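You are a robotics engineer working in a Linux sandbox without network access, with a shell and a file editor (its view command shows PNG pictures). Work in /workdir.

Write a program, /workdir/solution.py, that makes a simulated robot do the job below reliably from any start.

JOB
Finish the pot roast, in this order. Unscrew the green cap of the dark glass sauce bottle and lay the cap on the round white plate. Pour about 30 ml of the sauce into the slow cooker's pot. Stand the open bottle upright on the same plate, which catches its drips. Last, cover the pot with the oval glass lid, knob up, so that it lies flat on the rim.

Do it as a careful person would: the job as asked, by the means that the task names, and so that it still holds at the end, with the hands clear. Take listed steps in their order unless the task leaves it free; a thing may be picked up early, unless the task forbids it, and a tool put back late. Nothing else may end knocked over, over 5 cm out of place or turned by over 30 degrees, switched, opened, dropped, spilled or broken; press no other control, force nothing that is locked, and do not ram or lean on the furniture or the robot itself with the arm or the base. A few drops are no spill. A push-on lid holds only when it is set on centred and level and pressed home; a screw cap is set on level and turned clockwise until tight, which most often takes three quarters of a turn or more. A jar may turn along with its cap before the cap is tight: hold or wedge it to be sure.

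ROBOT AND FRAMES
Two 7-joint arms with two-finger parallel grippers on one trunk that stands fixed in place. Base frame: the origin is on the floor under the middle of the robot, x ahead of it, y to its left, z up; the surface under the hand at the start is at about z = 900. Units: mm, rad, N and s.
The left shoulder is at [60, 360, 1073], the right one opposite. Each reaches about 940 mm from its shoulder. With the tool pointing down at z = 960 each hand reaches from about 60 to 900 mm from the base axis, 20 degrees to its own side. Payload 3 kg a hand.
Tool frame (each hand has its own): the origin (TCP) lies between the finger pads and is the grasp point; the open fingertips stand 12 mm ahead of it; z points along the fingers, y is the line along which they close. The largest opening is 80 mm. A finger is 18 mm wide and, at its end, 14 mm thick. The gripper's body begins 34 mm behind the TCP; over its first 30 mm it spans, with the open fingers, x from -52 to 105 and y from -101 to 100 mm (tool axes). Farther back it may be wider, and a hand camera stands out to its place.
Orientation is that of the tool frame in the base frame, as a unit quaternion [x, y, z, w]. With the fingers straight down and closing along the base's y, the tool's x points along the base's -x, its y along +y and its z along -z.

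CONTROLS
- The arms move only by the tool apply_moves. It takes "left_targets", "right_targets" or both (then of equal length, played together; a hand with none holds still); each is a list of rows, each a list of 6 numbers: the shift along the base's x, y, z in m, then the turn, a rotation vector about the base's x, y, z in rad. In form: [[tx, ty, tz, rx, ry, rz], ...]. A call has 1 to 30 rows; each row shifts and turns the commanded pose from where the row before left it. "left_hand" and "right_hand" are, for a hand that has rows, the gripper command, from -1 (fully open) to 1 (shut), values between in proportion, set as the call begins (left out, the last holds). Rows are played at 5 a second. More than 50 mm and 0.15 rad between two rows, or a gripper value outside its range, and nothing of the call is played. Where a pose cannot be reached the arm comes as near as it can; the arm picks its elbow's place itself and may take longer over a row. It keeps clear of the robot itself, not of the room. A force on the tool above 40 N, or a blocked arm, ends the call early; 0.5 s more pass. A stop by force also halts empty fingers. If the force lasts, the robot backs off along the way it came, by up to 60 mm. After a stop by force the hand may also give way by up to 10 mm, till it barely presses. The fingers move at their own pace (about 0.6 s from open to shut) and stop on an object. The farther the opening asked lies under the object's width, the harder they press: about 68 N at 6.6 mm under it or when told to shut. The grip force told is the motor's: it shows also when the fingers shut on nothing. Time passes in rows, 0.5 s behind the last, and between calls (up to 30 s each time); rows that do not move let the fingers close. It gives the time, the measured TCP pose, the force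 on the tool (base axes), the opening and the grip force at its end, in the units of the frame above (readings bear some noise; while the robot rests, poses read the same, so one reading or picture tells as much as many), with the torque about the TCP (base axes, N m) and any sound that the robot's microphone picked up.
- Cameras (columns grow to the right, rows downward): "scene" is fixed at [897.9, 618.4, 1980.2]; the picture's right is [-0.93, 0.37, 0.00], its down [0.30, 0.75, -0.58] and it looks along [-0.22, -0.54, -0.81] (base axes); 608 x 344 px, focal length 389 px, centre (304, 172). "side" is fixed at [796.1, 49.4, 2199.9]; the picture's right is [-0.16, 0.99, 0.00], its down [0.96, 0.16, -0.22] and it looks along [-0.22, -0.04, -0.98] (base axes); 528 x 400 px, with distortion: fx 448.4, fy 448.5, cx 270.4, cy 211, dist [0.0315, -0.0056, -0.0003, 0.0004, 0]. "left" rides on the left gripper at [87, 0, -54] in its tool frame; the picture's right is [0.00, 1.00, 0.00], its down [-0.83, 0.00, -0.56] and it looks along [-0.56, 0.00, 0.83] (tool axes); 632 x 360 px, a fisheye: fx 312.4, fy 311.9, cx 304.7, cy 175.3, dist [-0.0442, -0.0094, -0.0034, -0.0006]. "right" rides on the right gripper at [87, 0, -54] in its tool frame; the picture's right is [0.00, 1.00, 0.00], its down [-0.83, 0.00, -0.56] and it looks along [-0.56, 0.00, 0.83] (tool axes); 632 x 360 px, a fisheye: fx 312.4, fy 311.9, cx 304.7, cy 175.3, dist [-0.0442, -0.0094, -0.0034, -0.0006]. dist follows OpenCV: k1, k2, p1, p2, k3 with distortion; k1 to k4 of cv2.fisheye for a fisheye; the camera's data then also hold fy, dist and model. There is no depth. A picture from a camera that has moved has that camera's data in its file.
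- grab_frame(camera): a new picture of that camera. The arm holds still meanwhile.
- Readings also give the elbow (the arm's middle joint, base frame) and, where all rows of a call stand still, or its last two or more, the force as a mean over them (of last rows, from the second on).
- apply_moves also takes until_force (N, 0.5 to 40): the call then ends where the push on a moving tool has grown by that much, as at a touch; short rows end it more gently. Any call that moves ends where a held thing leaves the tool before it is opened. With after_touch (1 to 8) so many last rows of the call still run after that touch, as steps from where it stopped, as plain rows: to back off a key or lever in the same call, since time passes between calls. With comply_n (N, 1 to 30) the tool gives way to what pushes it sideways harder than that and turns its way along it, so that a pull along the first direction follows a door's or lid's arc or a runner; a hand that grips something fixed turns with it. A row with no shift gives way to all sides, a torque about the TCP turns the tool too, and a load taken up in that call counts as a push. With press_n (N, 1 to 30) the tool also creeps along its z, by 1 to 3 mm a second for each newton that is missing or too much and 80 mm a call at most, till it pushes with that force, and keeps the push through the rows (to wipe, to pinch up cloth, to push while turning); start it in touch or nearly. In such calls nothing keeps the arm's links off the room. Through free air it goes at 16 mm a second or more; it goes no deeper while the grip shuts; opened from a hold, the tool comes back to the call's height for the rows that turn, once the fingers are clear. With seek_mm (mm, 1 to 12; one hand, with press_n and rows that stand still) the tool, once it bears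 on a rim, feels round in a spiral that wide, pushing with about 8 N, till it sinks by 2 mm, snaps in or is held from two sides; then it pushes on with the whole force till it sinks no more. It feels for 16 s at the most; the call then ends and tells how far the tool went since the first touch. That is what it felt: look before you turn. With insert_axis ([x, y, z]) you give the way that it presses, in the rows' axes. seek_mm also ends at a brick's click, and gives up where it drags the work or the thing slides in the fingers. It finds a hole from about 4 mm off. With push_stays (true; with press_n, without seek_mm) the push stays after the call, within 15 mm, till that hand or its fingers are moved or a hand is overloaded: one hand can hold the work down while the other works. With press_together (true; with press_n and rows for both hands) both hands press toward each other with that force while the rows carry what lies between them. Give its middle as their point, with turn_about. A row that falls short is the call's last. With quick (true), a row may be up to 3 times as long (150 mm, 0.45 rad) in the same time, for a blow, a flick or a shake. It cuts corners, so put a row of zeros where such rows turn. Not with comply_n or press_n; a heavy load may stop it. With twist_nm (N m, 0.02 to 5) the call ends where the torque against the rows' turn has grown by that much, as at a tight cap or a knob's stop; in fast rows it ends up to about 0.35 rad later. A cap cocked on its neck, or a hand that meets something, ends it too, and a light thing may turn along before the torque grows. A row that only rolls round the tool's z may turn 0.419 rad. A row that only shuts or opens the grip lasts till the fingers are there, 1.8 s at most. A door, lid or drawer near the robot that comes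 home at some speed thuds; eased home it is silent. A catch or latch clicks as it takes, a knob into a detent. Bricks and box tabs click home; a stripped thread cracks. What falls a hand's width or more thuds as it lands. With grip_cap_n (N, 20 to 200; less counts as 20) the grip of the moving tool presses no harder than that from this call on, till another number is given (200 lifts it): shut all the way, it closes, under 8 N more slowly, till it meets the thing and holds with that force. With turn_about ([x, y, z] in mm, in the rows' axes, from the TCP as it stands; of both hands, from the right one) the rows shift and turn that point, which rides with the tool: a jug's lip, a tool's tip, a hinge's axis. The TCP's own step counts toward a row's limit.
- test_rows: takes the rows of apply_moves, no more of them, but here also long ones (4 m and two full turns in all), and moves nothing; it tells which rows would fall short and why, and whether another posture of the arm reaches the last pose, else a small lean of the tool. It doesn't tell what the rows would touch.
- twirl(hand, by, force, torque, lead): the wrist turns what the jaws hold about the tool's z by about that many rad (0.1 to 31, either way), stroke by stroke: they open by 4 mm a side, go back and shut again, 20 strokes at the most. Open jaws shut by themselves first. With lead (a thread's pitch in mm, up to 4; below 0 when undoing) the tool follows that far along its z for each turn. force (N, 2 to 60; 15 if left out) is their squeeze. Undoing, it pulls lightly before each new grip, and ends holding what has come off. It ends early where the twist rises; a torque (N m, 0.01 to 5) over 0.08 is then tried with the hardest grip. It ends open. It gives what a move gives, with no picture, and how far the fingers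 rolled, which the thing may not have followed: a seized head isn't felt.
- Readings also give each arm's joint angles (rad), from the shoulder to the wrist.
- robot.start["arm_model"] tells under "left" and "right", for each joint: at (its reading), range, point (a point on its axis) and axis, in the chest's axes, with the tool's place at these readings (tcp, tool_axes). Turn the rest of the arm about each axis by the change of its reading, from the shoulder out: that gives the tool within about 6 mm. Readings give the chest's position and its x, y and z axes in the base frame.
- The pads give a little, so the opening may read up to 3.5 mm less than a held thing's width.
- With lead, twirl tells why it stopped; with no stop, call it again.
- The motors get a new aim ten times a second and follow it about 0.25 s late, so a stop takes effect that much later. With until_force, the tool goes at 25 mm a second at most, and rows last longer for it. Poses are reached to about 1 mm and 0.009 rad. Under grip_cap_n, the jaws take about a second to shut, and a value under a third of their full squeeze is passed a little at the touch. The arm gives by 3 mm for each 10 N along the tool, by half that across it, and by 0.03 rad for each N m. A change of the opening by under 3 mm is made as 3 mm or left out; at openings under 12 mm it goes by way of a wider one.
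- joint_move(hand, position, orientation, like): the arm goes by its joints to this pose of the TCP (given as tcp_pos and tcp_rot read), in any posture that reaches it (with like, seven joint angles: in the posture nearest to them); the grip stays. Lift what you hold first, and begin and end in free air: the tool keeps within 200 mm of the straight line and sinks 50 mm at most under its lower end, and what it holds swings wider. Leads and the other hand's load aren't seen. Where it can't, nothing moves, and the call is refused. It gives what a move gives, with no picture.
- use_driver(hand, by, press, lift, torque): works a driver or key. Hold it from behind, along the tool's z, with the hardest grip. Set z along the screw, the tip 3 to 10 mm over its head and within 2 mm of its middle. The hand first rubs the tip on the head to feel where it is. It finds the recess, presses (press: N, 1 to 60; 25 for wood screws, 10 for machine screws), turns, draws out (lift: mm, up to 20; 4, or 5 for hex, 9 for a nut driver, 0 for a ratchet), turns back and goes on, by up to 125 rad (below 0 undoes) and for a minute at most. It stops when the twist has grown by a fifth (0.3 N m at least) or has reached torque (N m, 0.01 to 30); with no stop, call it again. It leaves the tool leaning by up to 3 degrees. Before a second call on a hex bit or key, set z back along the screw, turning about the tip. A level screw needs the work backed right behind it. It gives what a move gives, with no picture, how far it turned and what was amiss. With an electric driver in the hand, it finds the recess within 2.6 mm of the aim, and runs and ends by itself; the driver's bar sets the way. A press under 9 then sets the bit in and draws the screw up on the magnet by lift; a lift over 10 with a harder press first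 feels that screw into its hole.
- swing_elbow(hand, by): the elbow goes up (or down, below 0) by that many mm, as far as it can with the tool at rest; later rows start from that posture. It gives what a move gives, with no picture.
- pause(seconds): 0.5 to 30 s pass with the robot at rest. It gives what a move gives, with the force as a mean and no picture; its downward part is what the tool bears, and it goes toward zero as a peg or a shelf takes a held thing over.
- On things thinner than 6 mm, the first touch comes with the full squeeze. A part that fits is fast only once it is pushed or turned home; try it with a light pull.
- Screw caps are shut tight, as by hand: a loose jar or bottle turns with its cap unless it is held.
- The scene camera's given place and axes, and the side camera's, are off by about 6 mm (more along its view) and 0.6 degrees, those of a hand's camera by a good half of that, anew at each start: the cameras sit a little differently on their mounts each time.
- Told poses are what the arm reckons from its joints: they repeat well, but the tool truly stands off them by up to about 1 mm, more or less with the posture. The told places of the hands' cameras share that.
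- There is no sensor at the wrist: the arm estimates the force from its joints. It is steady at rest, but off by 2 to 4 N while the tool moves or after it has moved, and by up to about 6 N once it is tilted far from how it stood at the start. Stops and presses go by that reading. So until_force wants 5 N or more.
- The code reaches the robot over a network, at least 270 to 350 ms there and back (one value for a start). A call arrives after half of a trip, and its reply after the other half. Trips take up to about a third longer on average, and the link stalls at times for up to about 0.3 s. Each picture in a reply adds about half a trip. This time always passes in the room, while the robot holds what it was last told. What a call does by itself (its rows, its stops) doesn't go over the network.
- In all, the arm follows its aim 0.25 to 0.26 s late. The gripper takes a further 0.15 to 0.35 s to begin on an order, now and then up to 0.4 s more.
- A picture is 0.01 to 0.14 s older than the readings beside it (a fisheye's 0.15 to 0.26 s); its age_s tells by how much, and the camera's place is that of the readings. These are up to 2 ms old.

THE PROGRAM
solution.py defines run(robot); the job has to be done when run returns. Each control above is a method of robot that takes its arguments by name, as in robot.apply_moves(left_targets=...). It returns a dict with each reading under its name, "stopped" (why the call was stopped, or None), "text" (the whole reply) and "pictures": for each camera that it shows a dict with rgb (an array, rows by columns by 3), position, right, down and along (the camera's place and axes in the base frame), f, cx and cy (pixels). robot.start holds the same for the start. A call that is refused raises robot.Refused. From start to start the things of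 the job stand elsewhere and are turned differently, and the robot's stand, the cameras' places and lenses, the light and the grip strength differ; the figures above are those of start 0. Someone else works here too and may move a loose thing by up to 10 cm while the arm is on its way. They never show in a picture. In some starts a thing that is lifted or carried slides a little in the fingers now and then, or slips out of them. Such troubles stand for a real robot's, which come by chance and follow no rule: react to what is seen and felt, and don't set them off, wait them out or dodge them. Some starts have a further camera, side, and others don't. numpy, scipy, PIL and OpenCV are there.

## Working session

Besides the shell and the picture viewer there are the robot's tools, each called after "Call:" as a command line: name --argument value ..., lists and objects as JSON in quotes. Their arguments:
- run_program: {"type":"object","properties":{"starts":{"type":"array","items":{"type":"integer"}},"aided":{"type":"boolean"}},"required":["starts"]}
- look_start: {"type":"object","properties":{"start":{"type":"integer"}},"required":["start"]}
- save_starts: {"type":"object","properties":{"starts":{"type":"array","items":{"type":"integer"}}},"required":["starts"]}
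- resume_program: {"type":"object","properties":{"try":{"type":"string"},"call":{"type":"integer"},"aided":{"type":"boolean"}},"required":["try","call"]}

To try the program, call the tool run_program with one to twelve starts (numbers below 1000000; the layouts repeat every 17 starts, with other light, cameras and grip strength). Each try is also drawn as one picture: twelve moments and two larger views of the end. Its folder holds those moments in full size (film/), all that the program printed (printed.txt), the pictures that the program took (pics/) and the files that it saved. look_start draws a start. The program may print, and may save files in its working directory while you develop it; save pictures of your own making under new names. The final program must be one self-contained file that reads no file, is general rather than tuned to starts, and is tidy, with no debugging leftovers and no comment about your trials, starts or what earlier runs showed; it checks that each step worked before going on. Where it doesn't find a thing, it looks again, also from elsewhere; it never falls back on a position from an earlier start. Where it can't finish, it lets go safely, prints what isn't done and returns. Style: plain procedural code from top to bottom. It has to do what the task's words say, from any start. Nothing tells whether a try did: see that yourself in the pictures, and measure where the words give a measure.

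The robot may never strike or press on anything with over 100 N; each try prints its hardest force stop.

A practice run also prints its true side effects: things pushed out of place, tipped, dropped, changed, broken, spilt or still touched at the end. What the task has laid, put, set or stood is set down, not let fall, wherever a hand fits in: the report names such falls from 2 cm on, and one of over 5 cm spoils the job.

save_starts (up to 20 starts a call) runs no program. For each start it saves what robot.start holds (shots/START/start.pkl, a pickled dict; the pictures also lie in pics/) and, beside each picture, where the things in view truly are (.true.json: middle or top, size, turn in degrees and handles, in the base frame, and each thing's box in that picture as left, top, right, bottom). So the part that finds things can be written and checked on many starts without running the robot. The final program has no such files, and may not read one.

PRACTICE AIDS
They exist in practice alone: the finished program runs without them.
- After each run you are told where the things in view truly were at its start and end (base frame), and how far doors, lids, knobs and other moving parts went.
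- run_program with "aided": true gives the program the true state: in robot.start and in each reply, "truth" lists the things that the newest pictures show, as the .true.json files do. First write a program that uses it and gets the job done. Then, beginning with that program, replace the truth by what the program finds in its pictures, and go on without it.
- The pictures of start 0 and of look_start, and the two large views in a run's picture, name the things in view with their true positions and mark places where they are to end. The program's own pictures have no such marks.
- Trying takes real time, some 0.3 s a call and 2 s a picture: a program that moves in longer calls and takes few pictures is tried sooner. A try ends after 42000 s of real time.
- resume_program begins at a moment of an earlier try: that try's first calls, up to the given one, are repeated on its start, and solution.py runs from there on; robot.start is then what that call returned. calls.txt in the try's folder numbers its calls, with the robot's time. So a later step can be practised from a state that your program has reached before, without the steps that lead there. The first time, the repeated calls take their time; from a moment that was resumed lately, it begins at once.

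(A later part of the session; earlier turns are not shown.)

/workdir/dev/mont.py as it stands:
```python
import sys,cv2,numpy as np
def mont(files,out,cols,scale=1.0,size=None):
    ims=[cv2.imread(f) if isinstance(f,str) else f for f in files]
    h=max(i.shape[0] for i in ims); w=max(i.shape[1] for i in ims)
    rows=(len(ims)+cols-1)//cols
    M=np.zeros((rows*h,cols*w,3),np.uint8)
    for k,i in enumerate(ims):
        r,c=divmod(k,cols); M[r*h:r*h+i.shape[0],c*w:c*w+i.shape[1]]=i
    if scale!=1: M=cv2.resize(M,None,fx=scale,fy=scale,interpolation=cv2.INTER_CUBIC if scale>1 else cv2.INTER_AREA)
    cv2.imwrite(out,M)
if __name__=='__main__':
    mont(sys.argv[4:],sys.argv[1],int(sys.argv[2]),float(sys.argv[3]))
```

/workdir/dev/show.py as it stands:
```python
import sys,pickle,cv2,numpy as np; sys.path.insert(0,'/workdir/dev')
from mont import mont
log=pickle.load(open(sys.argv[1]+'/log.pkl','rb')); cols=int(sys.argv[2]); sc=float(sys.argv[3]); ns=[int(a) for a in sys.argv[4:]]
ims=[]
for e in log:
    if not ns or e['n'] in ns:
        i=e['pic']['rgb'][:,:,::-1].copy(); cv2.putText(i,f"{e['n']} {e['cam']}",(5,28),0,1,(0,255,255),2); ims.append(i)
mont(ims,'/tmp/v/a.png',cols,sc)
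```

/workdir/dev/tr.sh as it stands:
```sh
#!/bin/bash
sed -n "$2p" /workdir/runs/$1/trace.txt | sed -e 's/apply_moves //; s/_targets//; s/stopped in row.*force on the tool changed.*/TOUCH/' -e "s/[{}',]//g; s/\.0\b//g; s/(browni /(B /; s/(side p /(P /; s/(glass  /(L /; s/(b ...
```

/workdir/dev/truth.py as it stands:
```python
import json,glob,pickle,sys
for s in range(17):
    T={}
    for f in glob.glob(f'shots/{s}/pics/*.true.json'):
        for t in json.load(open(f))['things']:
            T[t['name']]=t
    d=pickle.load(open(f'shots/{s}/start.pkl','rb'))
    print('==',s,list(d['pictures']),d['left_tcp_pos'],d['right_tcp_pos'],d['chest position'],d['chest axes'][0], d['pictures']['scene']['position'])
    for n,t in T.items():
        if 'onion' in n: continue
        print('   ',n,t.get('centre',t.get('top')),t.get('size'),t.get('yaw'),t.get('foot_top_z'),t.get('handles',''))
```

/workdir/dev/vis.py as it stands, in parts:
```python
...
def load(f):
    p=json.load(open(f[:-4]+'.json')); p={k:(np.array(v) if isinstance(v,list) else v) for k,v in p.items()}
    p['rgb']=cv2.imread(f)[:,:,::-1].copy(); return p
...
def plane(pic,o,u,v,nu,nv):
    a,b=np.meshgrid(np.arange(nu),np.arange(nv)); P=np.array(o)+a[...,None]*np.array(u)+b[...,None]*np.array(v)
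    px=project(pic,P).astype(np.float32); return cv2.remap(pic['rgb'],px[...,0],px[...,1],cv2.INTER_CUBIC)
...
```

```bash
cd /workdir; mkdir -p /tmp/v; python -c "
import sys; sys.path.insert(0,'dev')
from mont import mont
mont([f'shots/{s}/pics/000_scene.png' for s in range(17)],'/tmp/v/a.png',3,0.9)
"; ls shots/3/pics; python dev/truth.py | grep -E '==|browning|side plate|pot rim|glass lid' | cut -c1-150
```

```text
000_left.json
000_left.png
000_left.true.json
000_right.json
000_right.png
000_right.true.json
000_scene.json
000_scene.png
000_scene.true.json
000_side.json
000_side.png
000_side.true.json
== 0 ['scene', 'right', 'left', 'side'] [476.9, 247.5, 1390.8] [455.6, -166.4, 1355.9] [0.0, -0.2, 1073.1] [1.0, -0.0002, 0.0] [ 897.9  618.4 1980.2]
    browning sauce bottle [507.0, 220.0, 963.0] [47.0, 47.0, 126.0] -44.0 [900.0, 1026.0] 
    side plate [450.0, -194.0, 910.0] [200.0, 197.0, 20.0] 1.0 [900.0, 920.0] 
    glass lid [792.0, -246.0, 938.0] [327.0, 267.0, 77.0] -2.0 [900.0, 977.0] [[792.0, -246.0, 967.0]]
    pot rim [800.0, 200.0, 1092.0] [332.0, 272.0] -90.0 None 
== 1 ['scene', 'right', 'left', 'side'] [403.5, 269.3, 1414.4] [391.5, -123.8, 1400.7] [-0.0, 0.1, 1073.2] [1.0, -0.0002, 0.0] [1066.9 -596.7 1891.3]
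    browning sauce bottle [517.0, 292.0, 963.0] [47.0, 47.0, 126.0] -144.0 [900.0, 1026.0] 
    side plate [470.0, -374.0, 910.0] [200.0, 197.0, 20.0] 168.0 [900.0, 920.0] 
    glass lid [792.0, -296.0, 938.0] [327.0, 267.0, 77.0] -2.0 [900.0, 977.0] [[792.0, -296.0, 967.0]]
    pot rim [800.0, 150.0, 1092.0] [332.0, 272.0] -90.0 None 
== 2 ['scene', 'right', 'left', 'side'] [439.6, 204.7, 1356.9] [393.0, -119.0, 1415.9] [0.1, -0.0, 1072.8] [1.0, -0.0002, 0.0] [ 979.5  671.4 1781.5]
    browning sauce bottle [342.0, 216.0, 963.0] [47.0, 47.0, 126.0] 129.0 [900.0, 1026.0] 
    side plate [389.0, -235.0, 910.0] [200.0, 197.0, 20.0] 0.0 [900.0, 920.0] 
    glass lid [692.0, -296.0, 938.0] [327.0, 267.0, 77.0] -2.0 [900.0, 977.0] [[692.0, -296.0, 967.0]]
    pot rim [700.0, 150.0, 1092.0] [332.0, 272.0] -90.0 None 
== 3 ['scene', 'right', 'left', 'side'] [439.7, 318.4, 1406.8] [498.9, -162.0, 1345.6] [-0.1, -0.2, 1073.0] [1.0, -0.0002, 0.0] [1045.6 -810.1 2156.8]
    browning sauce bottle [457.0, 241.0, 963.0] [47.0, 47.0, 126.0] -90.0 [900.0, 1026.0] 
    side plate [439.0, -207.0, 910.0] [200.0, 197.0, 20.0] -86.0 [900.0, 920.0] 
    glass lid [742.0, -246.0, 938.0] [327.0, 267.0, 77.0] -2.0 [900.0, 977.0] [[742.0, -246.0, 967.0]]
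    pot rim [750.0, 200.0, 1092.0] [332.0, 272.0] -90.0 None 
== 4 ['scene', 'right', 'left', 'side'] [378.0, 304.2, 1429.3] [466.8, -131.9, 1382.2] [0.1, -0.0, 1073.0] [1.0, 0.0, 0.0] [1056.8 -814.6 2163.6]
    browning sauce bottle [348.0, 218.0, 963.0] [47.0, 47.0, 126.0] 70.0 [900.0, 1026.0] 
    side plate [415.0, -133.0, 910.0] [200.0, 197.0, 20.0] 1.0 [900.0, 920.0] 
    glass lid [742.0, -246.0, 938.0] [327.0, 267.0, 77.0] -2.0 [900.0, 977.0] [[742.0, -246.0, 967.0]]
    pot rim [750.0, 200.0, 1092.0] [332.0, 272.0] -90.0 None 
== 5 ['scene', 'right', 'left', 'side'] [441.1, 200.2, 1408.1] [449.4, -183.5, 1370.2] [0.1, 0.1, 1073.0] [1.0, -0.0002, 0.0] [ 680.9  809.9 1814.1]
    browning sauce bottle [351.0, 83.0, 963.0] [47.0, 47.0, 126.0] -97.0 [900.0, 1026.0] 
    side plate [415.0, -251.0, 910.0] [200.0, 197.0, 20.0] -145.0 [900.0, 920.0] 
    glass lid [742.0, -296.0, 938.0] [327.0, 267.0, 77.0] -2.0 [900.0, 977.0] [[742.0, -296.0, 967.0]]
    pot rim [750.0, 150.0, 1092.0] [332.0, 272.0] -90.0 None 
== 6 ['scene', 'right', 'left', 'side'] [454.5, 169.4, 1350.0] [392.6, -119.6, 1417.6] [-0.0, 0.0, 1073.1] [1.0, -0.0002, 0.0] [ 422.9 -743.  1962.6]
    browning sauce bottle [440.0, 158.0, 963.0] [47.0, 47.0, 126.0] -112.0 [900.0, 1026.0] 
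    side plate [414.0, -164.0, 910.0] [200.0, 197.0, 20.0] -129.0 [900.0, 920.0] 
    glass lid [742.0, -346.0, 938.0] [327.0, 267.0, 77.0] -2.0 [900.0, 977.0] [[742.0, -346.0, 967.0]]
    pot rim [750.0, 100.0, 1092.0] [332.0, 272.0] -90.0 None 
== 7 ['scene', 'right', 'left', 'side'] [507.3, 389.0, 1370.0] [405.0, -66.9, 1365.8] [0.0, -0.2, 1072.8] [1.0, 0.0, 0.0] [ 823.8 -887.2 1666. ]
    browning sauce bottle [434.0, 246.0, 963.0] [47.0, 47.0, 126.0] -159.0 [900.0, 1026.0] 
    side plate [461.0, -101.0, 910.0] [200.0, 197.0, 20.0] 89.0 [900.0, 920.0] 
    glass lid [742.0, -296.0, 938.0] [327.0, 267.0, 77.0] -2.0 [900.0, 977.0] [[742.0, -296.0, 967.0]]
    pot rim [750.0, 150.0, 1092.0] [332.0, 272.0] -90.0 None 
== 8 ['scene', 'right', 'left', 'side'] [449.4, 348.4, 1379.2] [331.8, -51.6, 1408.8] [-0.1, 0.0, 1072.8] [1.0, -0.0002, 0.0] [ 585.8 -841.5 1738.1]
    browning sauce bottle [395.0, 227.0, 963.0] [47.0, 47.0, 126.0] -27.0 [900.0, 1026.0] 
    side plate [358.0, -192.0, 910.0] [200.0, 197.0, 20.0] 92.0 [900.0, 920.0] 
    glass lid [692.0, -246.0, 938.0] [327.0, 267.0, 77.0] -2.0 [900.0, 977.0] [[692.0, -246.0, 967.0]]
    pot rim [700.0, 200.0, 1092.0] [332.0, 272.0] -90.0 None 
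== 9 ['scene', 'right', 'left', 'side'] [454.9, 169.2, 1385.5] [537.4, -367.6, 1348.8] [0.1, -0.0, 1073.1] [1.0, 0.0, 0.0] [ 584.3  747.7 1835.2]
    browning sauce bottle [553.0, -61.0, 963.0] [47.0, 47.0, 126.0] -175.0 [900.0, 1026.0] 
    side plate [378.0, -167.0, 910.0] [200.0, 197.0, 20.0] 108.0 [900.0, 920.0] 
    glass lid [742.0, -346.0, 938.0] [327.0, 267.0, 77.0] -2.0 [900.0, 977.0] [[742.0, -346.0, 967.0]]
    pot rim [750.0, 100.0, 1092.0] [332.0, 272.0] -90.0 None 
== 10 ['scene', 'right', 'left', 'side'] [436.5, 211.4, 1414.0] [403.9, -72.9, 1367.0] [-0.0, 0.1, 1073.0] [1.0, -0.0002, 0.0] [ 493.9 -729.4 1928.2]
    browning sauce bottle [274.0, 157.0, 963.0] [47.0, 47.0, 126.0] -150.0 [900.0, 1026.0] 
    side plate [323.0, -209.0, 910.0] [200.0, 197.0, 20.0] 169.0 [900.0, 920.0] 
    glass lid [692.0, -246.0, 938.0] [327.0, 267.0, 77.0] -2.0 [900.0, 977.0] [[692.0, -246.0, 967.0]]
    pot rim [700.0, 200.0, 1092.0] [332.0, 272.0] -90.0 None 
== 11 ['scene', 'right', 'left', 'side'] [468.6, 124.8, 1344.4] [406.8, -264.0, 1431.6] [0.0, -0.0, 1073.0] [1.0, 0.0, 0.0] [ 953.2  482.2 1955.9]
    browning sauce bottle [512.0, -168.0, 963.0] [47.0, 47.0, 126.0] -42.0 [900.0, 1026.0] 
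    side plate [403.0, -355.0, 910.0] [200.0, 197.0, 20.0] 17.0 [900.0, 920.0] 
    glass lid [742.0, -346.0, 938.0] [327.0, 267.0, 77.0] -2.0 [900.0, 977.0] [[742.0, -346.0, 967.0]]
    pot rim [750.0, 100.0, 1092.0] [332.0, 272.0] -90.0 None 
== 12 ['scene', 'right', 'left', 'side'] [452.4, 176.2, 1397.3] [452.9, -172.0, 1407.6] [0.1, 0.0, 1073.0] [1.0, -0.0002, 0.0] [ 640.6 -900.6 1726.2]
    browning sauce bottle [529.0, 128.0, 963.0] [47.0, 47.0, 126.0] -52.0 [900.0, 1026.0] 
    side plate [403.0, -279.0, 910.0] [200.0, 197.0, 20.0] 53.0 [900.0, 920.0] 
    glass lid [742.0, -296.0, 938.0] [327.0, 267.0, 77.0] -2.0 [900.0, 977.0] [[742.0, -296.0, 967.0]]
    pot rim [750.0, 150.0, 1092.0] [332.0, 272.0] -90.0 None 
== 13 ['scene', 'right', 'left', 'side'] [383.7, 145.8, 1429.5] [373.7, -170.3, 1429.3] [-0.3, -0.1, 1073.2] [1.0, -0.0002, 0.0] [ 868.2 -808.2 1817.2
    browning sauce bottle [300.0, 139.0, 963.0] [47.0, 47.0, 126.0] -168.0 [900.0, 1026.0] 
    side plate [384.0, -243.0, 910.0] [200.0, 197.0, 20.0] 88.0 [900.0, 920.0] 
    glass lid [692.0, -346.0, 938.0] [327.0, 267.0, 77.0] -2.0 [900.0, 977.0] [[692.0, -346.0, 967.0]]
    pot rim [700.0, 100.0, 1092.0] [332.0, 272.0] -90.0 None 
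== 14 ['scene', 'right', 'left', 'side'] [452.4, 175.0, 1344.0] [455.0, -168.8, 1403.2] [-0.3, 0.0, 1073.0] [1.0, 0.0, 0.0] [1006.1 -747.2 1761.5]
    browning sauce bottle [440.0, 104.0, 963.0] [47.0, 47.0, 126.0] -36.0 [900.0, 1026.0] 
    side plate [368.0, -162.0, 910.0] [200.0, 197.0, 20.0] -174.0 [900.0, 920.0] 
    glass lid [742.0, -296.0, 938.0] [327.0, 267.0, 77.0] -2.0 [900.0, 977.0] [[742.0, -296.0, 967.0]]
    pot rim [750.0, 150.0, 1092.0] [332.0, 272.0] -90.0 None 
== 15 ['scene', 'right', 'left', 'side'] [472.4, 111.1, 1374.3] [422.7, -238.9, 1398.1] [-0.0, -0.2, 1072.9] [1.0, -0.0002, 0.0] [ 747.1 -838.8 1856.4
    browning sauce bottle [411.0, -101.0, 963.0] [47.0, 47.0, 126.0] -113.0 [900.0, 1026.0] 
    side plate [378.0, -307.0, 910.0] [200.0, 197.0, 20.0] 62.0 [900.0, 920.0] 
    glass lid [742.0, -346.0, 938.0] [327.0, 267.0, 77.0] -2.0 [900.0, 977.0] [[742.0, -346.0, 967.0]]
    pot rim [750.0, 100.0, 1092.0] [332.0, 272.0] -90.0 None 
== 16 ['scene', 'right', 'left', 'side'] [397.4, 278.1, 1430.0] [322.0, -93.7, 1438.8] [-0.1, -0.1, 1073.2] [1.0, 0.0, 0.0] [ 284.9  902.7 1714.3]
    browning sauce bottle [531.0, 226.0, 963.0] [47.0, 47.0, 126.0] 76.0 [900.0, 1026.0] 
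    side plate [377.0, -118.0, 910.0] [200.0, 197.0, 20.0] 9.0 [900.0, 920.0] 
    glass lid [742.0, -246.0, 938.0] [327.0, 267.0, 77.0] -2.0 [900.0, 977.0] [[742.0, -246.0, 967.0]]
    pot rim [750.0, 200.0, 1092.0] [332.0, 272.0] -90.0 None 
```

View /tmp/v/a.png

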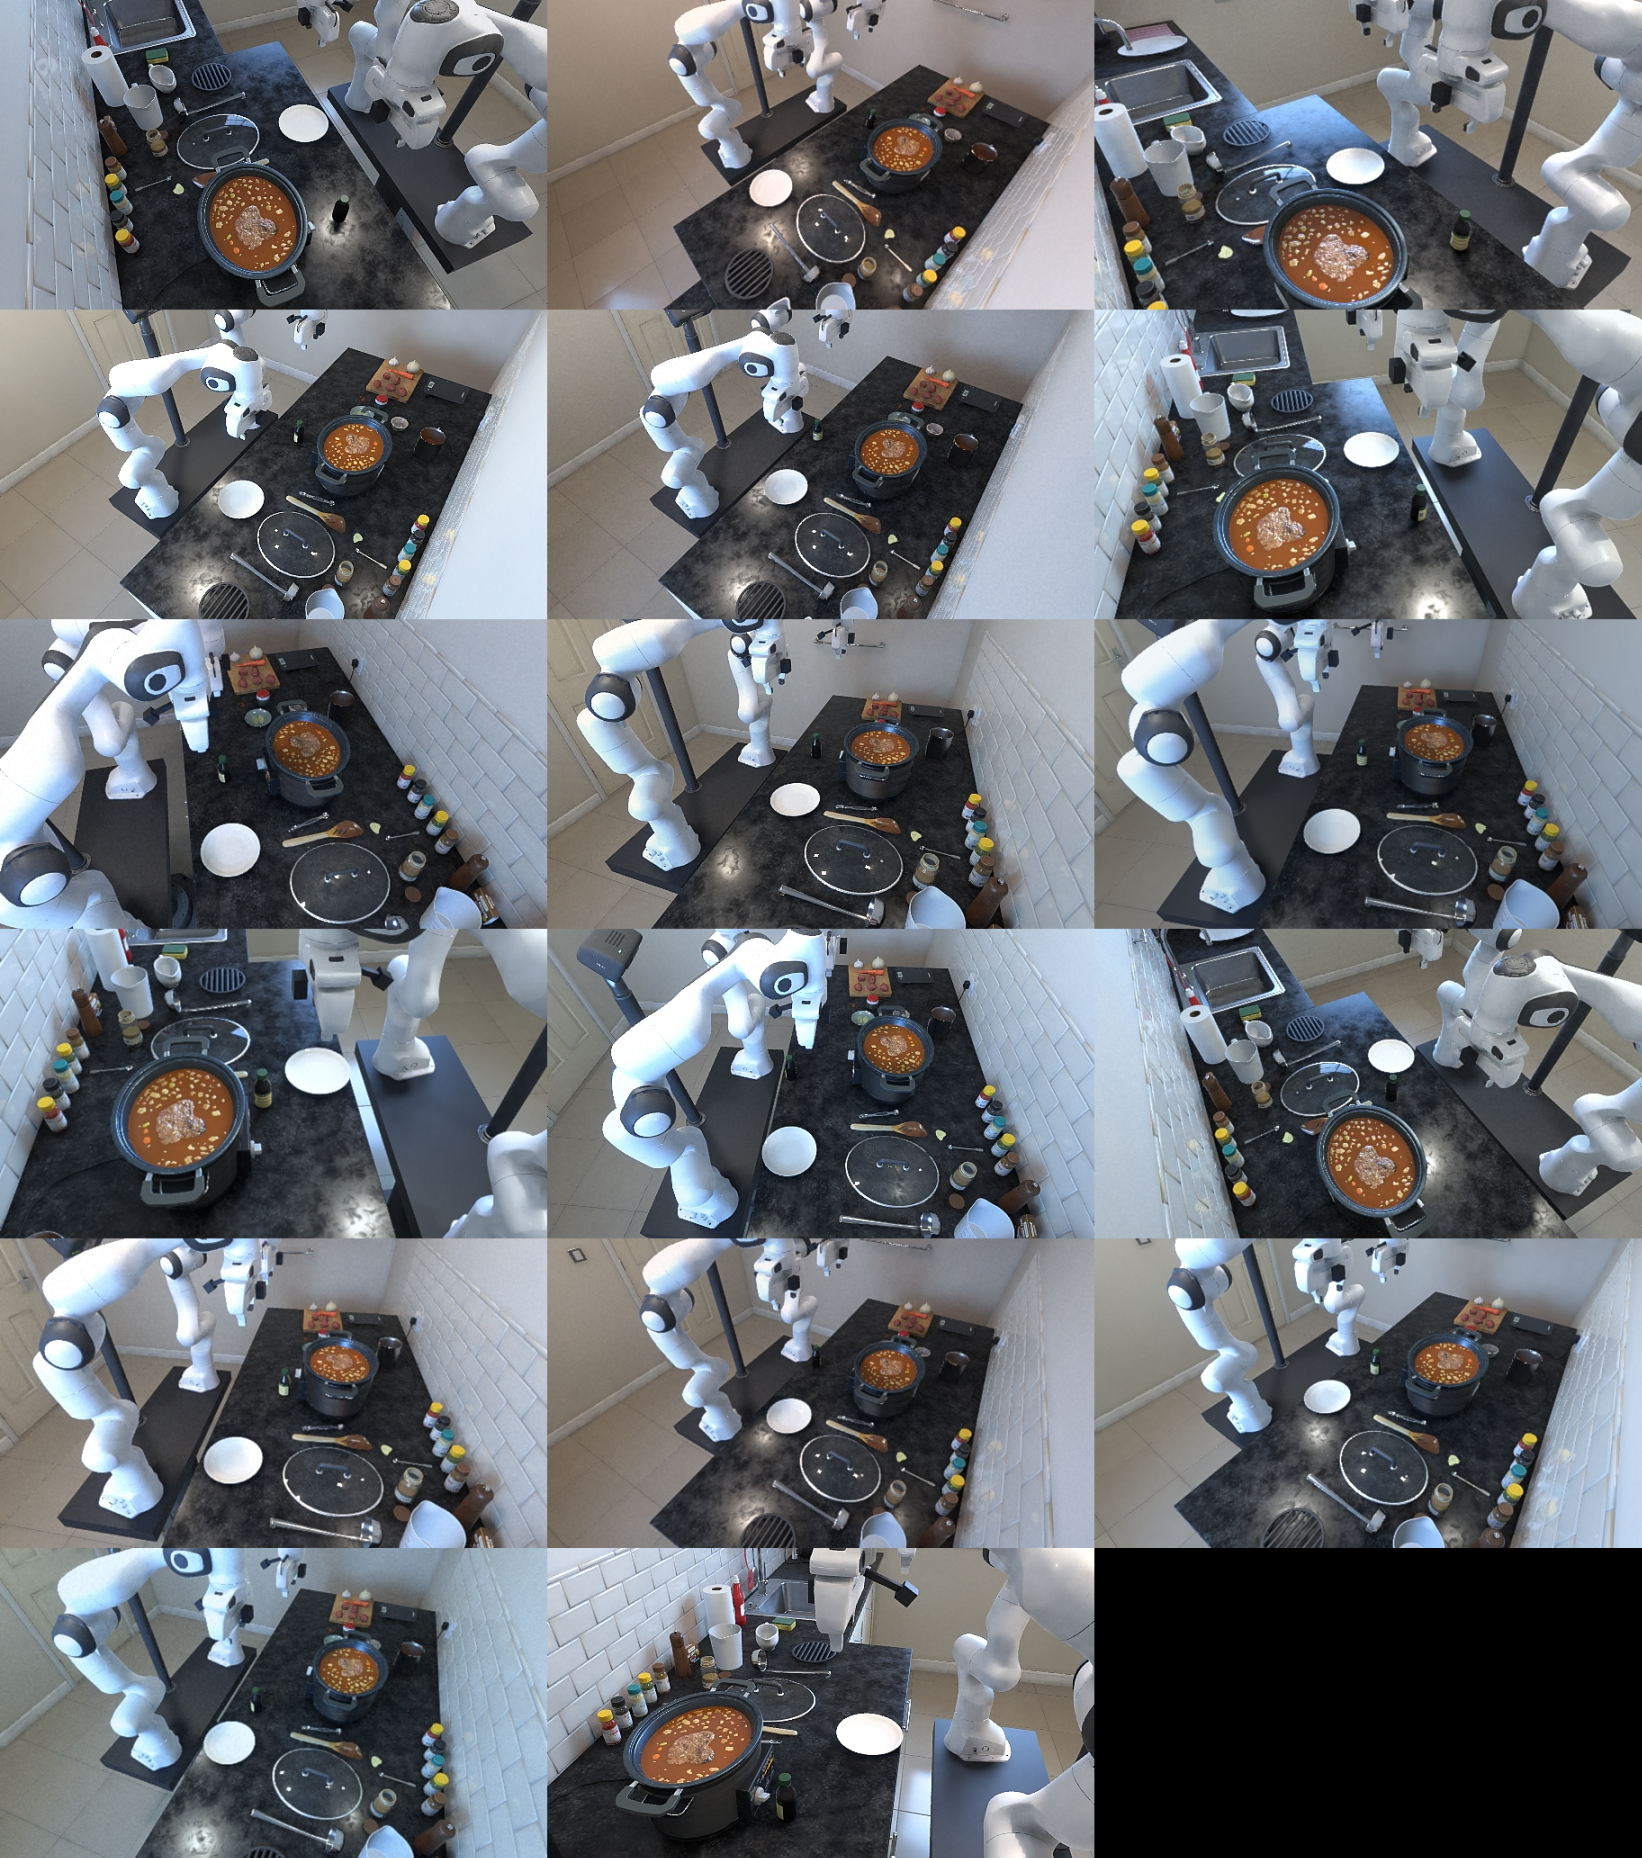

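```bash
cd /workdir; ls runs/013_start11 runs/013_start11/film | head -40; python - <<'E'
import pickle
log=pickle.load(open('runs/013_start11/log.pkl','rb'))
for e in log:
    print(e['n'],e['cam'],[(n,t.get('centre',t.get('top')),t.get('yaw')) for n,t in e['truth'].items() if 'bit' in n or 'pot rim' in n or 'cooker' in n][:6])
print(list(log[0]['truth']))
E
python dev/show.py runs/013_start11 2 1.2 3 58 93 95 107 112
```

```text
runs/013_start11:
calls.txt
film
film.png
log.pkl
pics
printed.txt
solution.py
trace.txt

runs/013_start11/film:
00_0s.png
01_18s.png
02_32s.png
03_50s.png
04_69s.png
05_82s.png
06_101s.png
07_117s.png
08_139s.png
09_167s.png
10_188s.png
11_212s.png
3 left [('slow cooker pot', [750.0, 100.0, 1036.0], -90.0), ('pot rim', [750.0, 100.0, 1092.0], -90.0)]
4 right [('slow cooker pot', [750.0, 100.0, 1036.0], -90.0), ('pot rim', [750.0, 100.0, 1092.0], -90.0)]
7 left [('slow cooker pot', [750.0, 100.0, 1036.0], -90.0), ('pot rim', [750.0, 100.0, 1092.0], -90.0)]
9 left [('slow cooker pot', [750.0, 100.0, 1036.0], -90.0), ('pot rim', [750.0, 100.0, 1092.0], -90.0), ('slow cooker', [744.0, 100.0, 991.0], -90.0)]
11 left [('slow cooker pot', [750.0, 100.0, 1036.0], -90.0), ('pot rim', [750.0, 100.0, 1092.0], -90.0), ('slow cooker', [744.0, 100.0, 991.0], -90.0)]
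14 left [('slow cooker pot', [750.0, 100.0, 1036.0], -90.0), ('pot rim', [750.0, 100.0, 1092.0], -90.0), ('slow cooker', [744.0, 100.0, 991.0], -90.0)]
16 left [('slow cooker pot', [750.0, 100.0, 1036.0], -90.0), ('pot rim', [750.0, 100.0, 1092.0], -90.0), ('slow cooker', [744.0, 100.0, 991.0], -90.0)]
18 right [('slow cooker pot', [750.0, 100.0, 1036.0], -90.0), ('pot rim', [750.0, 100.0, 1092.0], -90.0), ('slow cooker', [744.0, 100.0, 991.0], -90.0)]
20 left [('slow cooker pot', [750.0, 100.0, 1036.0], -90.0), ('pot rim', [750.0, 100.0, 1092.0], -90.0), ('slow cooker', [744.0, 100.0, 991.0], -90.0)]
21 right [('slow cooker pot', [750.0, 100.0, 1036.0], -90.0), ('pot rim', [750.0, 100.0, 1092.0], -90.0), ('slow cooker', [744.0, 100.0, 991.0], -90.0)]
45 left [('slow cooker pot', [750.0, 100.0, 1036.0], -90.0), ('pot rim', [750.0, 100.0, 1092.0], -90.0), ('slow cooker', [744.0, 100.0, 991.0], -90.0)]
49 right [('slow cooker pot', [750.0, 100.0, 1036.0], -90.0), ('pot rim', [750.0, 100.0, 1092.0], -90.0), ('slow cooker', [744.0, 100.0, 991.0], -90.0)]
51 right [('slow cooker pot', [750.0, 100.0, 1036.0], -90.0), ('pot rim', [750.0, 100.0, 1092.0], -90.0), ('slow cooker', [744.0, 100.0, 991.0], -90.0)]
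55 right [('slow cooker pot', [750.0, 100.0, 1036.0], -90.0), ('pot rim', [750.0, 100.0, 1092.0], -90.0), ('slow cooker', [744.0, 100.0, 991.0], -90.0)]
58 left [('slow cooker pot', [750.0, 100.0, 1036.0], -90.0), ('pot rim', [750.0, 100.0, 1092.0], -90.0)]
60 left [('slow cooker pot', [750.0, 100.0, 1036.0], -90.0), ('pot rim', [750.0, 100.0, 1092.0], -90.0)]
62 left [('slow cooker pot', [750.0, 100.0, 1036.0], -90.0), ('pot rim', [750.0, 100.0, 1092.0], -90.0)]
64 left [('slow cooker pot', [750.0, 100.0, 1036.0], -90.0), ('pot rim', [750.0, 100.0, 1092.0], -90.0)]
66 left [('slow cooker pot', [750.0, 100.0, 1036.0], -90.0), ('pot rim', [750.0, 100.0, 1092.0], -90.0)]
68 left [('slow cooker pot', [750.0, 100.0, 1036.0], -90.0), ('pot rim', [750.0, 100.0, 1092.0], -90.0)]
70 left [('slow cooker pot', [750.0, 100.0, 1036.0], -90.0), ('pot rim', [750.0, 100.0, 1092.0], -90.0)]
72 left [('slow cooker pot', [750.0, 100.0, 1036.0], -90.0), ('pot rim', [750.0, 100.0, 1092.0], -90.0)]
76 right [('slow cooker pot', [750.0, 100.0, 1036.0], -90.0), ('pot rim', [750.0, 100.0, 1092.0], -90.0)]
78 right [('slow cooker pot', [750.0, 100.0, 1036.0], -90.0), ('pot rim', [750.0, 100.0, 1092.0], -90.0)]
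80 right [('slow cooker pot', [750.0, 100.0, 1036.0], -90.0), ('pot rim', [750.0, 100.0, 1092.0], -90.0)]
83 right [('slow cooker pot', [750.0, 100.0, 1036.0], -90.0), ('pot rim', [750.0, 100.0, 1092.0], -90.0)]
86 right [('slow cooker pot', [750.0, 100.0, 1036.0], -90.0), ('pot rim', [750.0, 100.0, 1092.0], -90.0), ('slow cooker', [744.0, 100.0, 991.0], -90.0)]
90 right [('slow cooker pot', [750.0, 100.0, 1036.0], -90.0), ('pot rim', [750.0, 100.0, 1092.0], -90.0)]
93 left [('slow cooker pot', [750.0, 100.0, 1036.0], -90.0), ('pot rim', [750.0, 100.0, 1092.0], -90.0), ('garlic bit', [762.0, 157.0, 1073.0], -153.0)]
95 left [('slow cooker pot', [750.0, 100.0, 1036.0], -90.0), ('pot rim', [750.0, 100.0, 1092.0], -90.0), ('garlic bit', [762.0, 157.0, 1073.0], -153.0)]
98 left [('slow cooker pot', [750.0, 100.0, 1036.0], -90.0), ('pot rim', [750.0, 100.0, 1092.0], -90.0)]
100 left [('slow cooker pot', [750.0, 100.0, 1036.0], -90.0), ('pot rim', [750.0, 100.0, 1092.0], -90.0)]
102 left [('slow cooker pot', [750.0, 100.0, 1036.0], -90.0), ('pot rim', [750.0, 100.0, 1092.0], -90.0)]
105 left [('slow cooker pot', [750.0, 100.0, 1036.0], -90.0), ('pot rim', [750.0, 100.0, 1092.0], -90.0)]
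107 left [('slow cooker pot', [750.0, 100.0, 1036.0], -90.0), ('pot rim', [750.0, 100.0, 1092.0], -90.0), ('garlic bit', [762.0, 157.0, 1073.0], -153.0)]
109 left [('slow cooker pot', [750.0, 100.0, 1036.0], -90.0), ('pot rim', [750.0, 100.0, 1092.0], -90.0)]
112 left [('slow cooker pot', [750.0, 100.0, 1036.0], -90.0), ('pot rim', [750.0, 100.0, 1092.0], -90.0)]
['browning sauce bottle', 'side plate', 'slow cooker pot', 'glass lid', 'pot rim', 'onion piece', 'bottle cap', 'heat dial']
```

View /tmp/v/a.png

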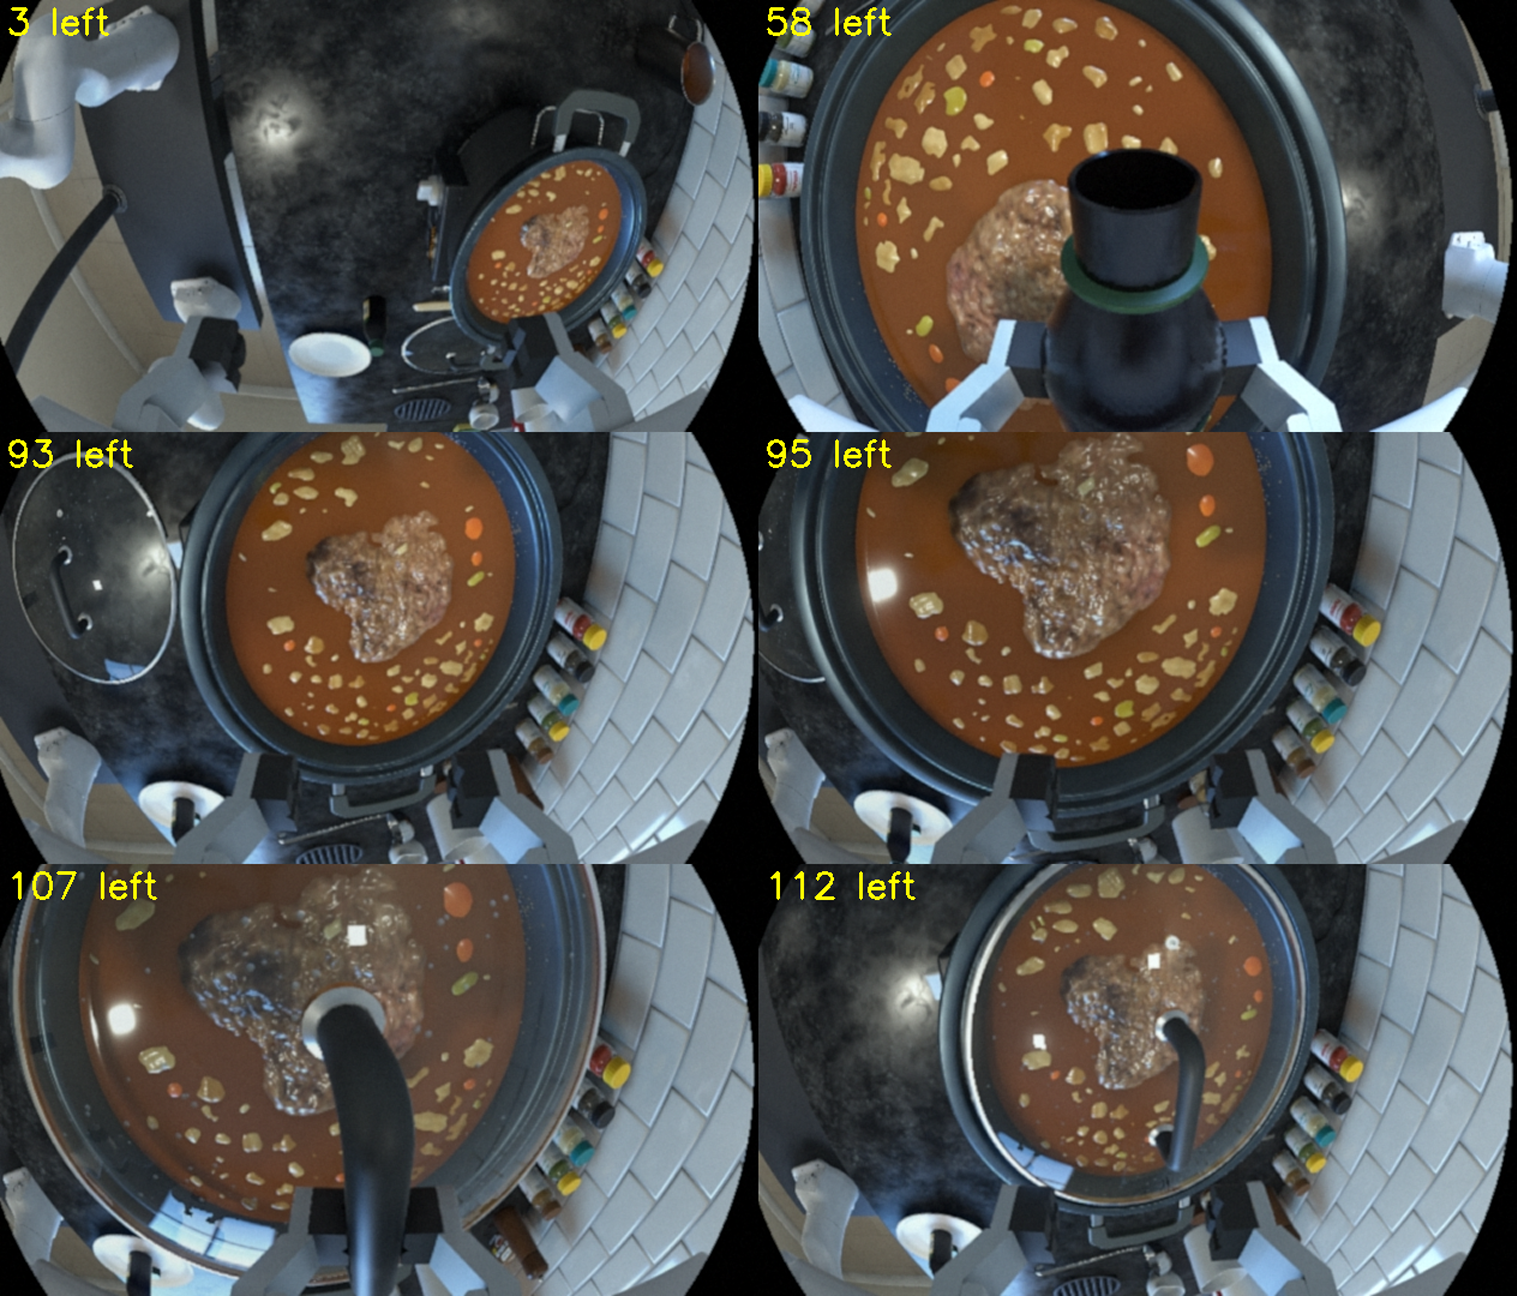

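```bash
cd /workdir; python - <<'E'
import pickle,sys,cv2,numpy as np
sys.path.insert(0,'dev')
from vis import *; from mont import mont
log=pickle.load(open('runs/013_start11/log.pkl','rb'))
ims=[]
for e in log:
    if e['n'] in (3,4,58,93,109,112):
        p={k:(np.array(v) if isinstance(v,list) else v) for k,v in e['pic'].items()}
        i=plane(p,[750+150,100+180,1063],[0,-.6,0],[-.6,0,0],600,500)[:,:,::-1].copy()
        cv2.putText(i,str(e['n']),(5,28),0,1,(0,255,255),2); ims.append(i)
mont(ims,'/tmp/v/a.png',3,0.9)
E
cat runs/013_start11/printed.txt; tail -5 runs/013_start11/calls.txt
```

```text
heading -70.0
bottle gap 45.9
strokes 5
lid gap 14.3
lid gap 14.6
109 203.9 s grab_frame
110 205.8 s apply_moves
111 208.0 s apply_moves
112 208.4 s grab_frame
113 211.9 s apply_moves
```

View /tmp/v/a.png

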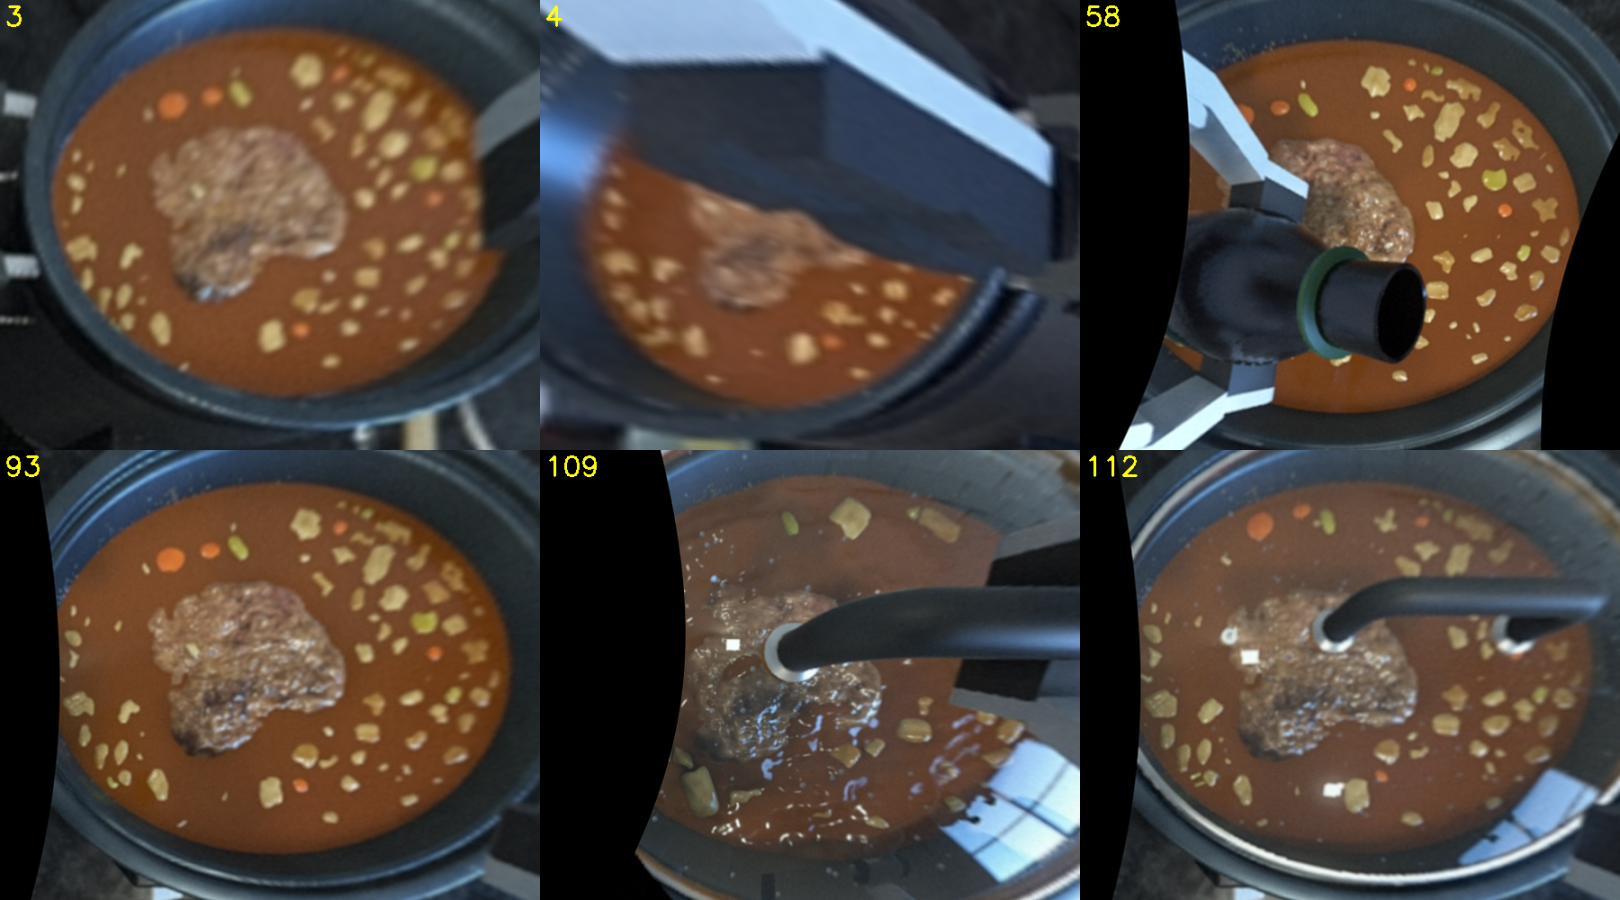

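```bash
cd /workdir
python - <<'E'
import pickle,sys,cv2,numpy as np
sys.path.insert(0,'dev')
from mont import mont
ims=[]
for r in ['012_start1','013_start9','013_start10','013_start12']:
    log=pickle.load(open(f'runs/{r}/log.pkl','rb'))
    for e in log[:3]:
        i=e['pic']['rgb'][:,:,::-1].copy(); cv2.putText(i,f"{r} {e['n']}",(5,28),0,.8,(0,255,255),2); ims.append(i)
mont(ims,'/tmp/v/a.png',3,0.95)
E
dev/tr.sh 012_start1 '62,76' 190
```

```text
62 118.6 left: 27 l [754.6 168.7 1143.7] F[-0.3 0.6 -1.5] gap 45.1/55.3 q[0.27 0.56 -0.12 1.1 0.34 1.48 1.54]  
63 pic left [(B [755 172 1143] -175 74) (P [470 -374 910] 168 0) (L [792 -296 938] -2 0)]
64 122.1 left: 10 l [750.3 144.1 1180.1] F[-0.7 2.3 -1.1] gap 45.1/54.9 q[-0.03 0.59 0.11 1.2 1.06 1.57 1.33]  
65 pic left [(B [750 145 1177] -149 25) (P [470 -374 910] 168 0) (L [792 -296 938] -2 0)]
66 128.4 left: 24 l [468.9 -262.9 1062.4] F[-2.2 3 0] gap 45.1/55.5 q[0.41 0.49 0.52 1.84 2.13 0.82 0.53]  
67 pic left [(B [469 -264 1059] -136 0) (P [470 -374 910] 168 0) (L [792 -296 938] -2 0) (C [470 -420 914] 70 0)]
68 131.7 left: 9 l [469.3 -363.9 990.8] F[-2.4 1.8 -0.1] gap 45.1/54.8 q[0.61 0.85 0.49 1.45 2.12 0.69 0.46]  
69 pic left [(B [469 -365 987] -136 0) (P [470 -374 910] 168 0) (L [792 -296 938] -2 0) (C [470 -420 914] 70 0)]
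70 135 left: 11 until_force: 6 l [469.5 -364.3 973] F[-2.3 1.9 1.4] gap 45.1/54.7 q[0.61 0.88 0.49 1.44 2.12 0.71 0.44] TOUCH
71 136.7 left: 2 left_hand: -1 l [469.5 -364.3 972.9] F[-2.4 2.3 1.7] gap 80/0 q[0.61 0.88 0.49 1.44 2.12 0.71 0.44]  
72 138.6 left: 5 l [469.5 -293.1 981] F[-2 1.9 1.4] gap 80/0 q[0.46 0.71 0.52 1.72 2.15 0.82 0.39]  
73 pic left [(B [453 -371 969] -152 0) (P [470 -374 910] 168 0) (L [792 -296 938] -2 0) (C [470 -420 914] 70 0)]
74 143.5 left: 17 l [429.8 250.4 1259.2] F[-2.1 1.5 1.9] gap 80/0.1 q[-0.18 -0.49 -0.12 2.51 1.4 1.8 1.11]  
75 148.2 joint_move hand: left l [449.7 379.8 1329.8] F[0 0.7 0.7] gap 80/0.2 q[0.03 -0.45 -0.05 1.86 -0.03 1.73 -1.6]  
76 150.7 right: 8 right_hand: -0.25 r [681.4 -295.4 1171.7] F[0.4 -0.1 -2.7] gap 49.6/0 q[-0.05 0.21 0.18 1.54 -0.04 1.4 0.16]  
```

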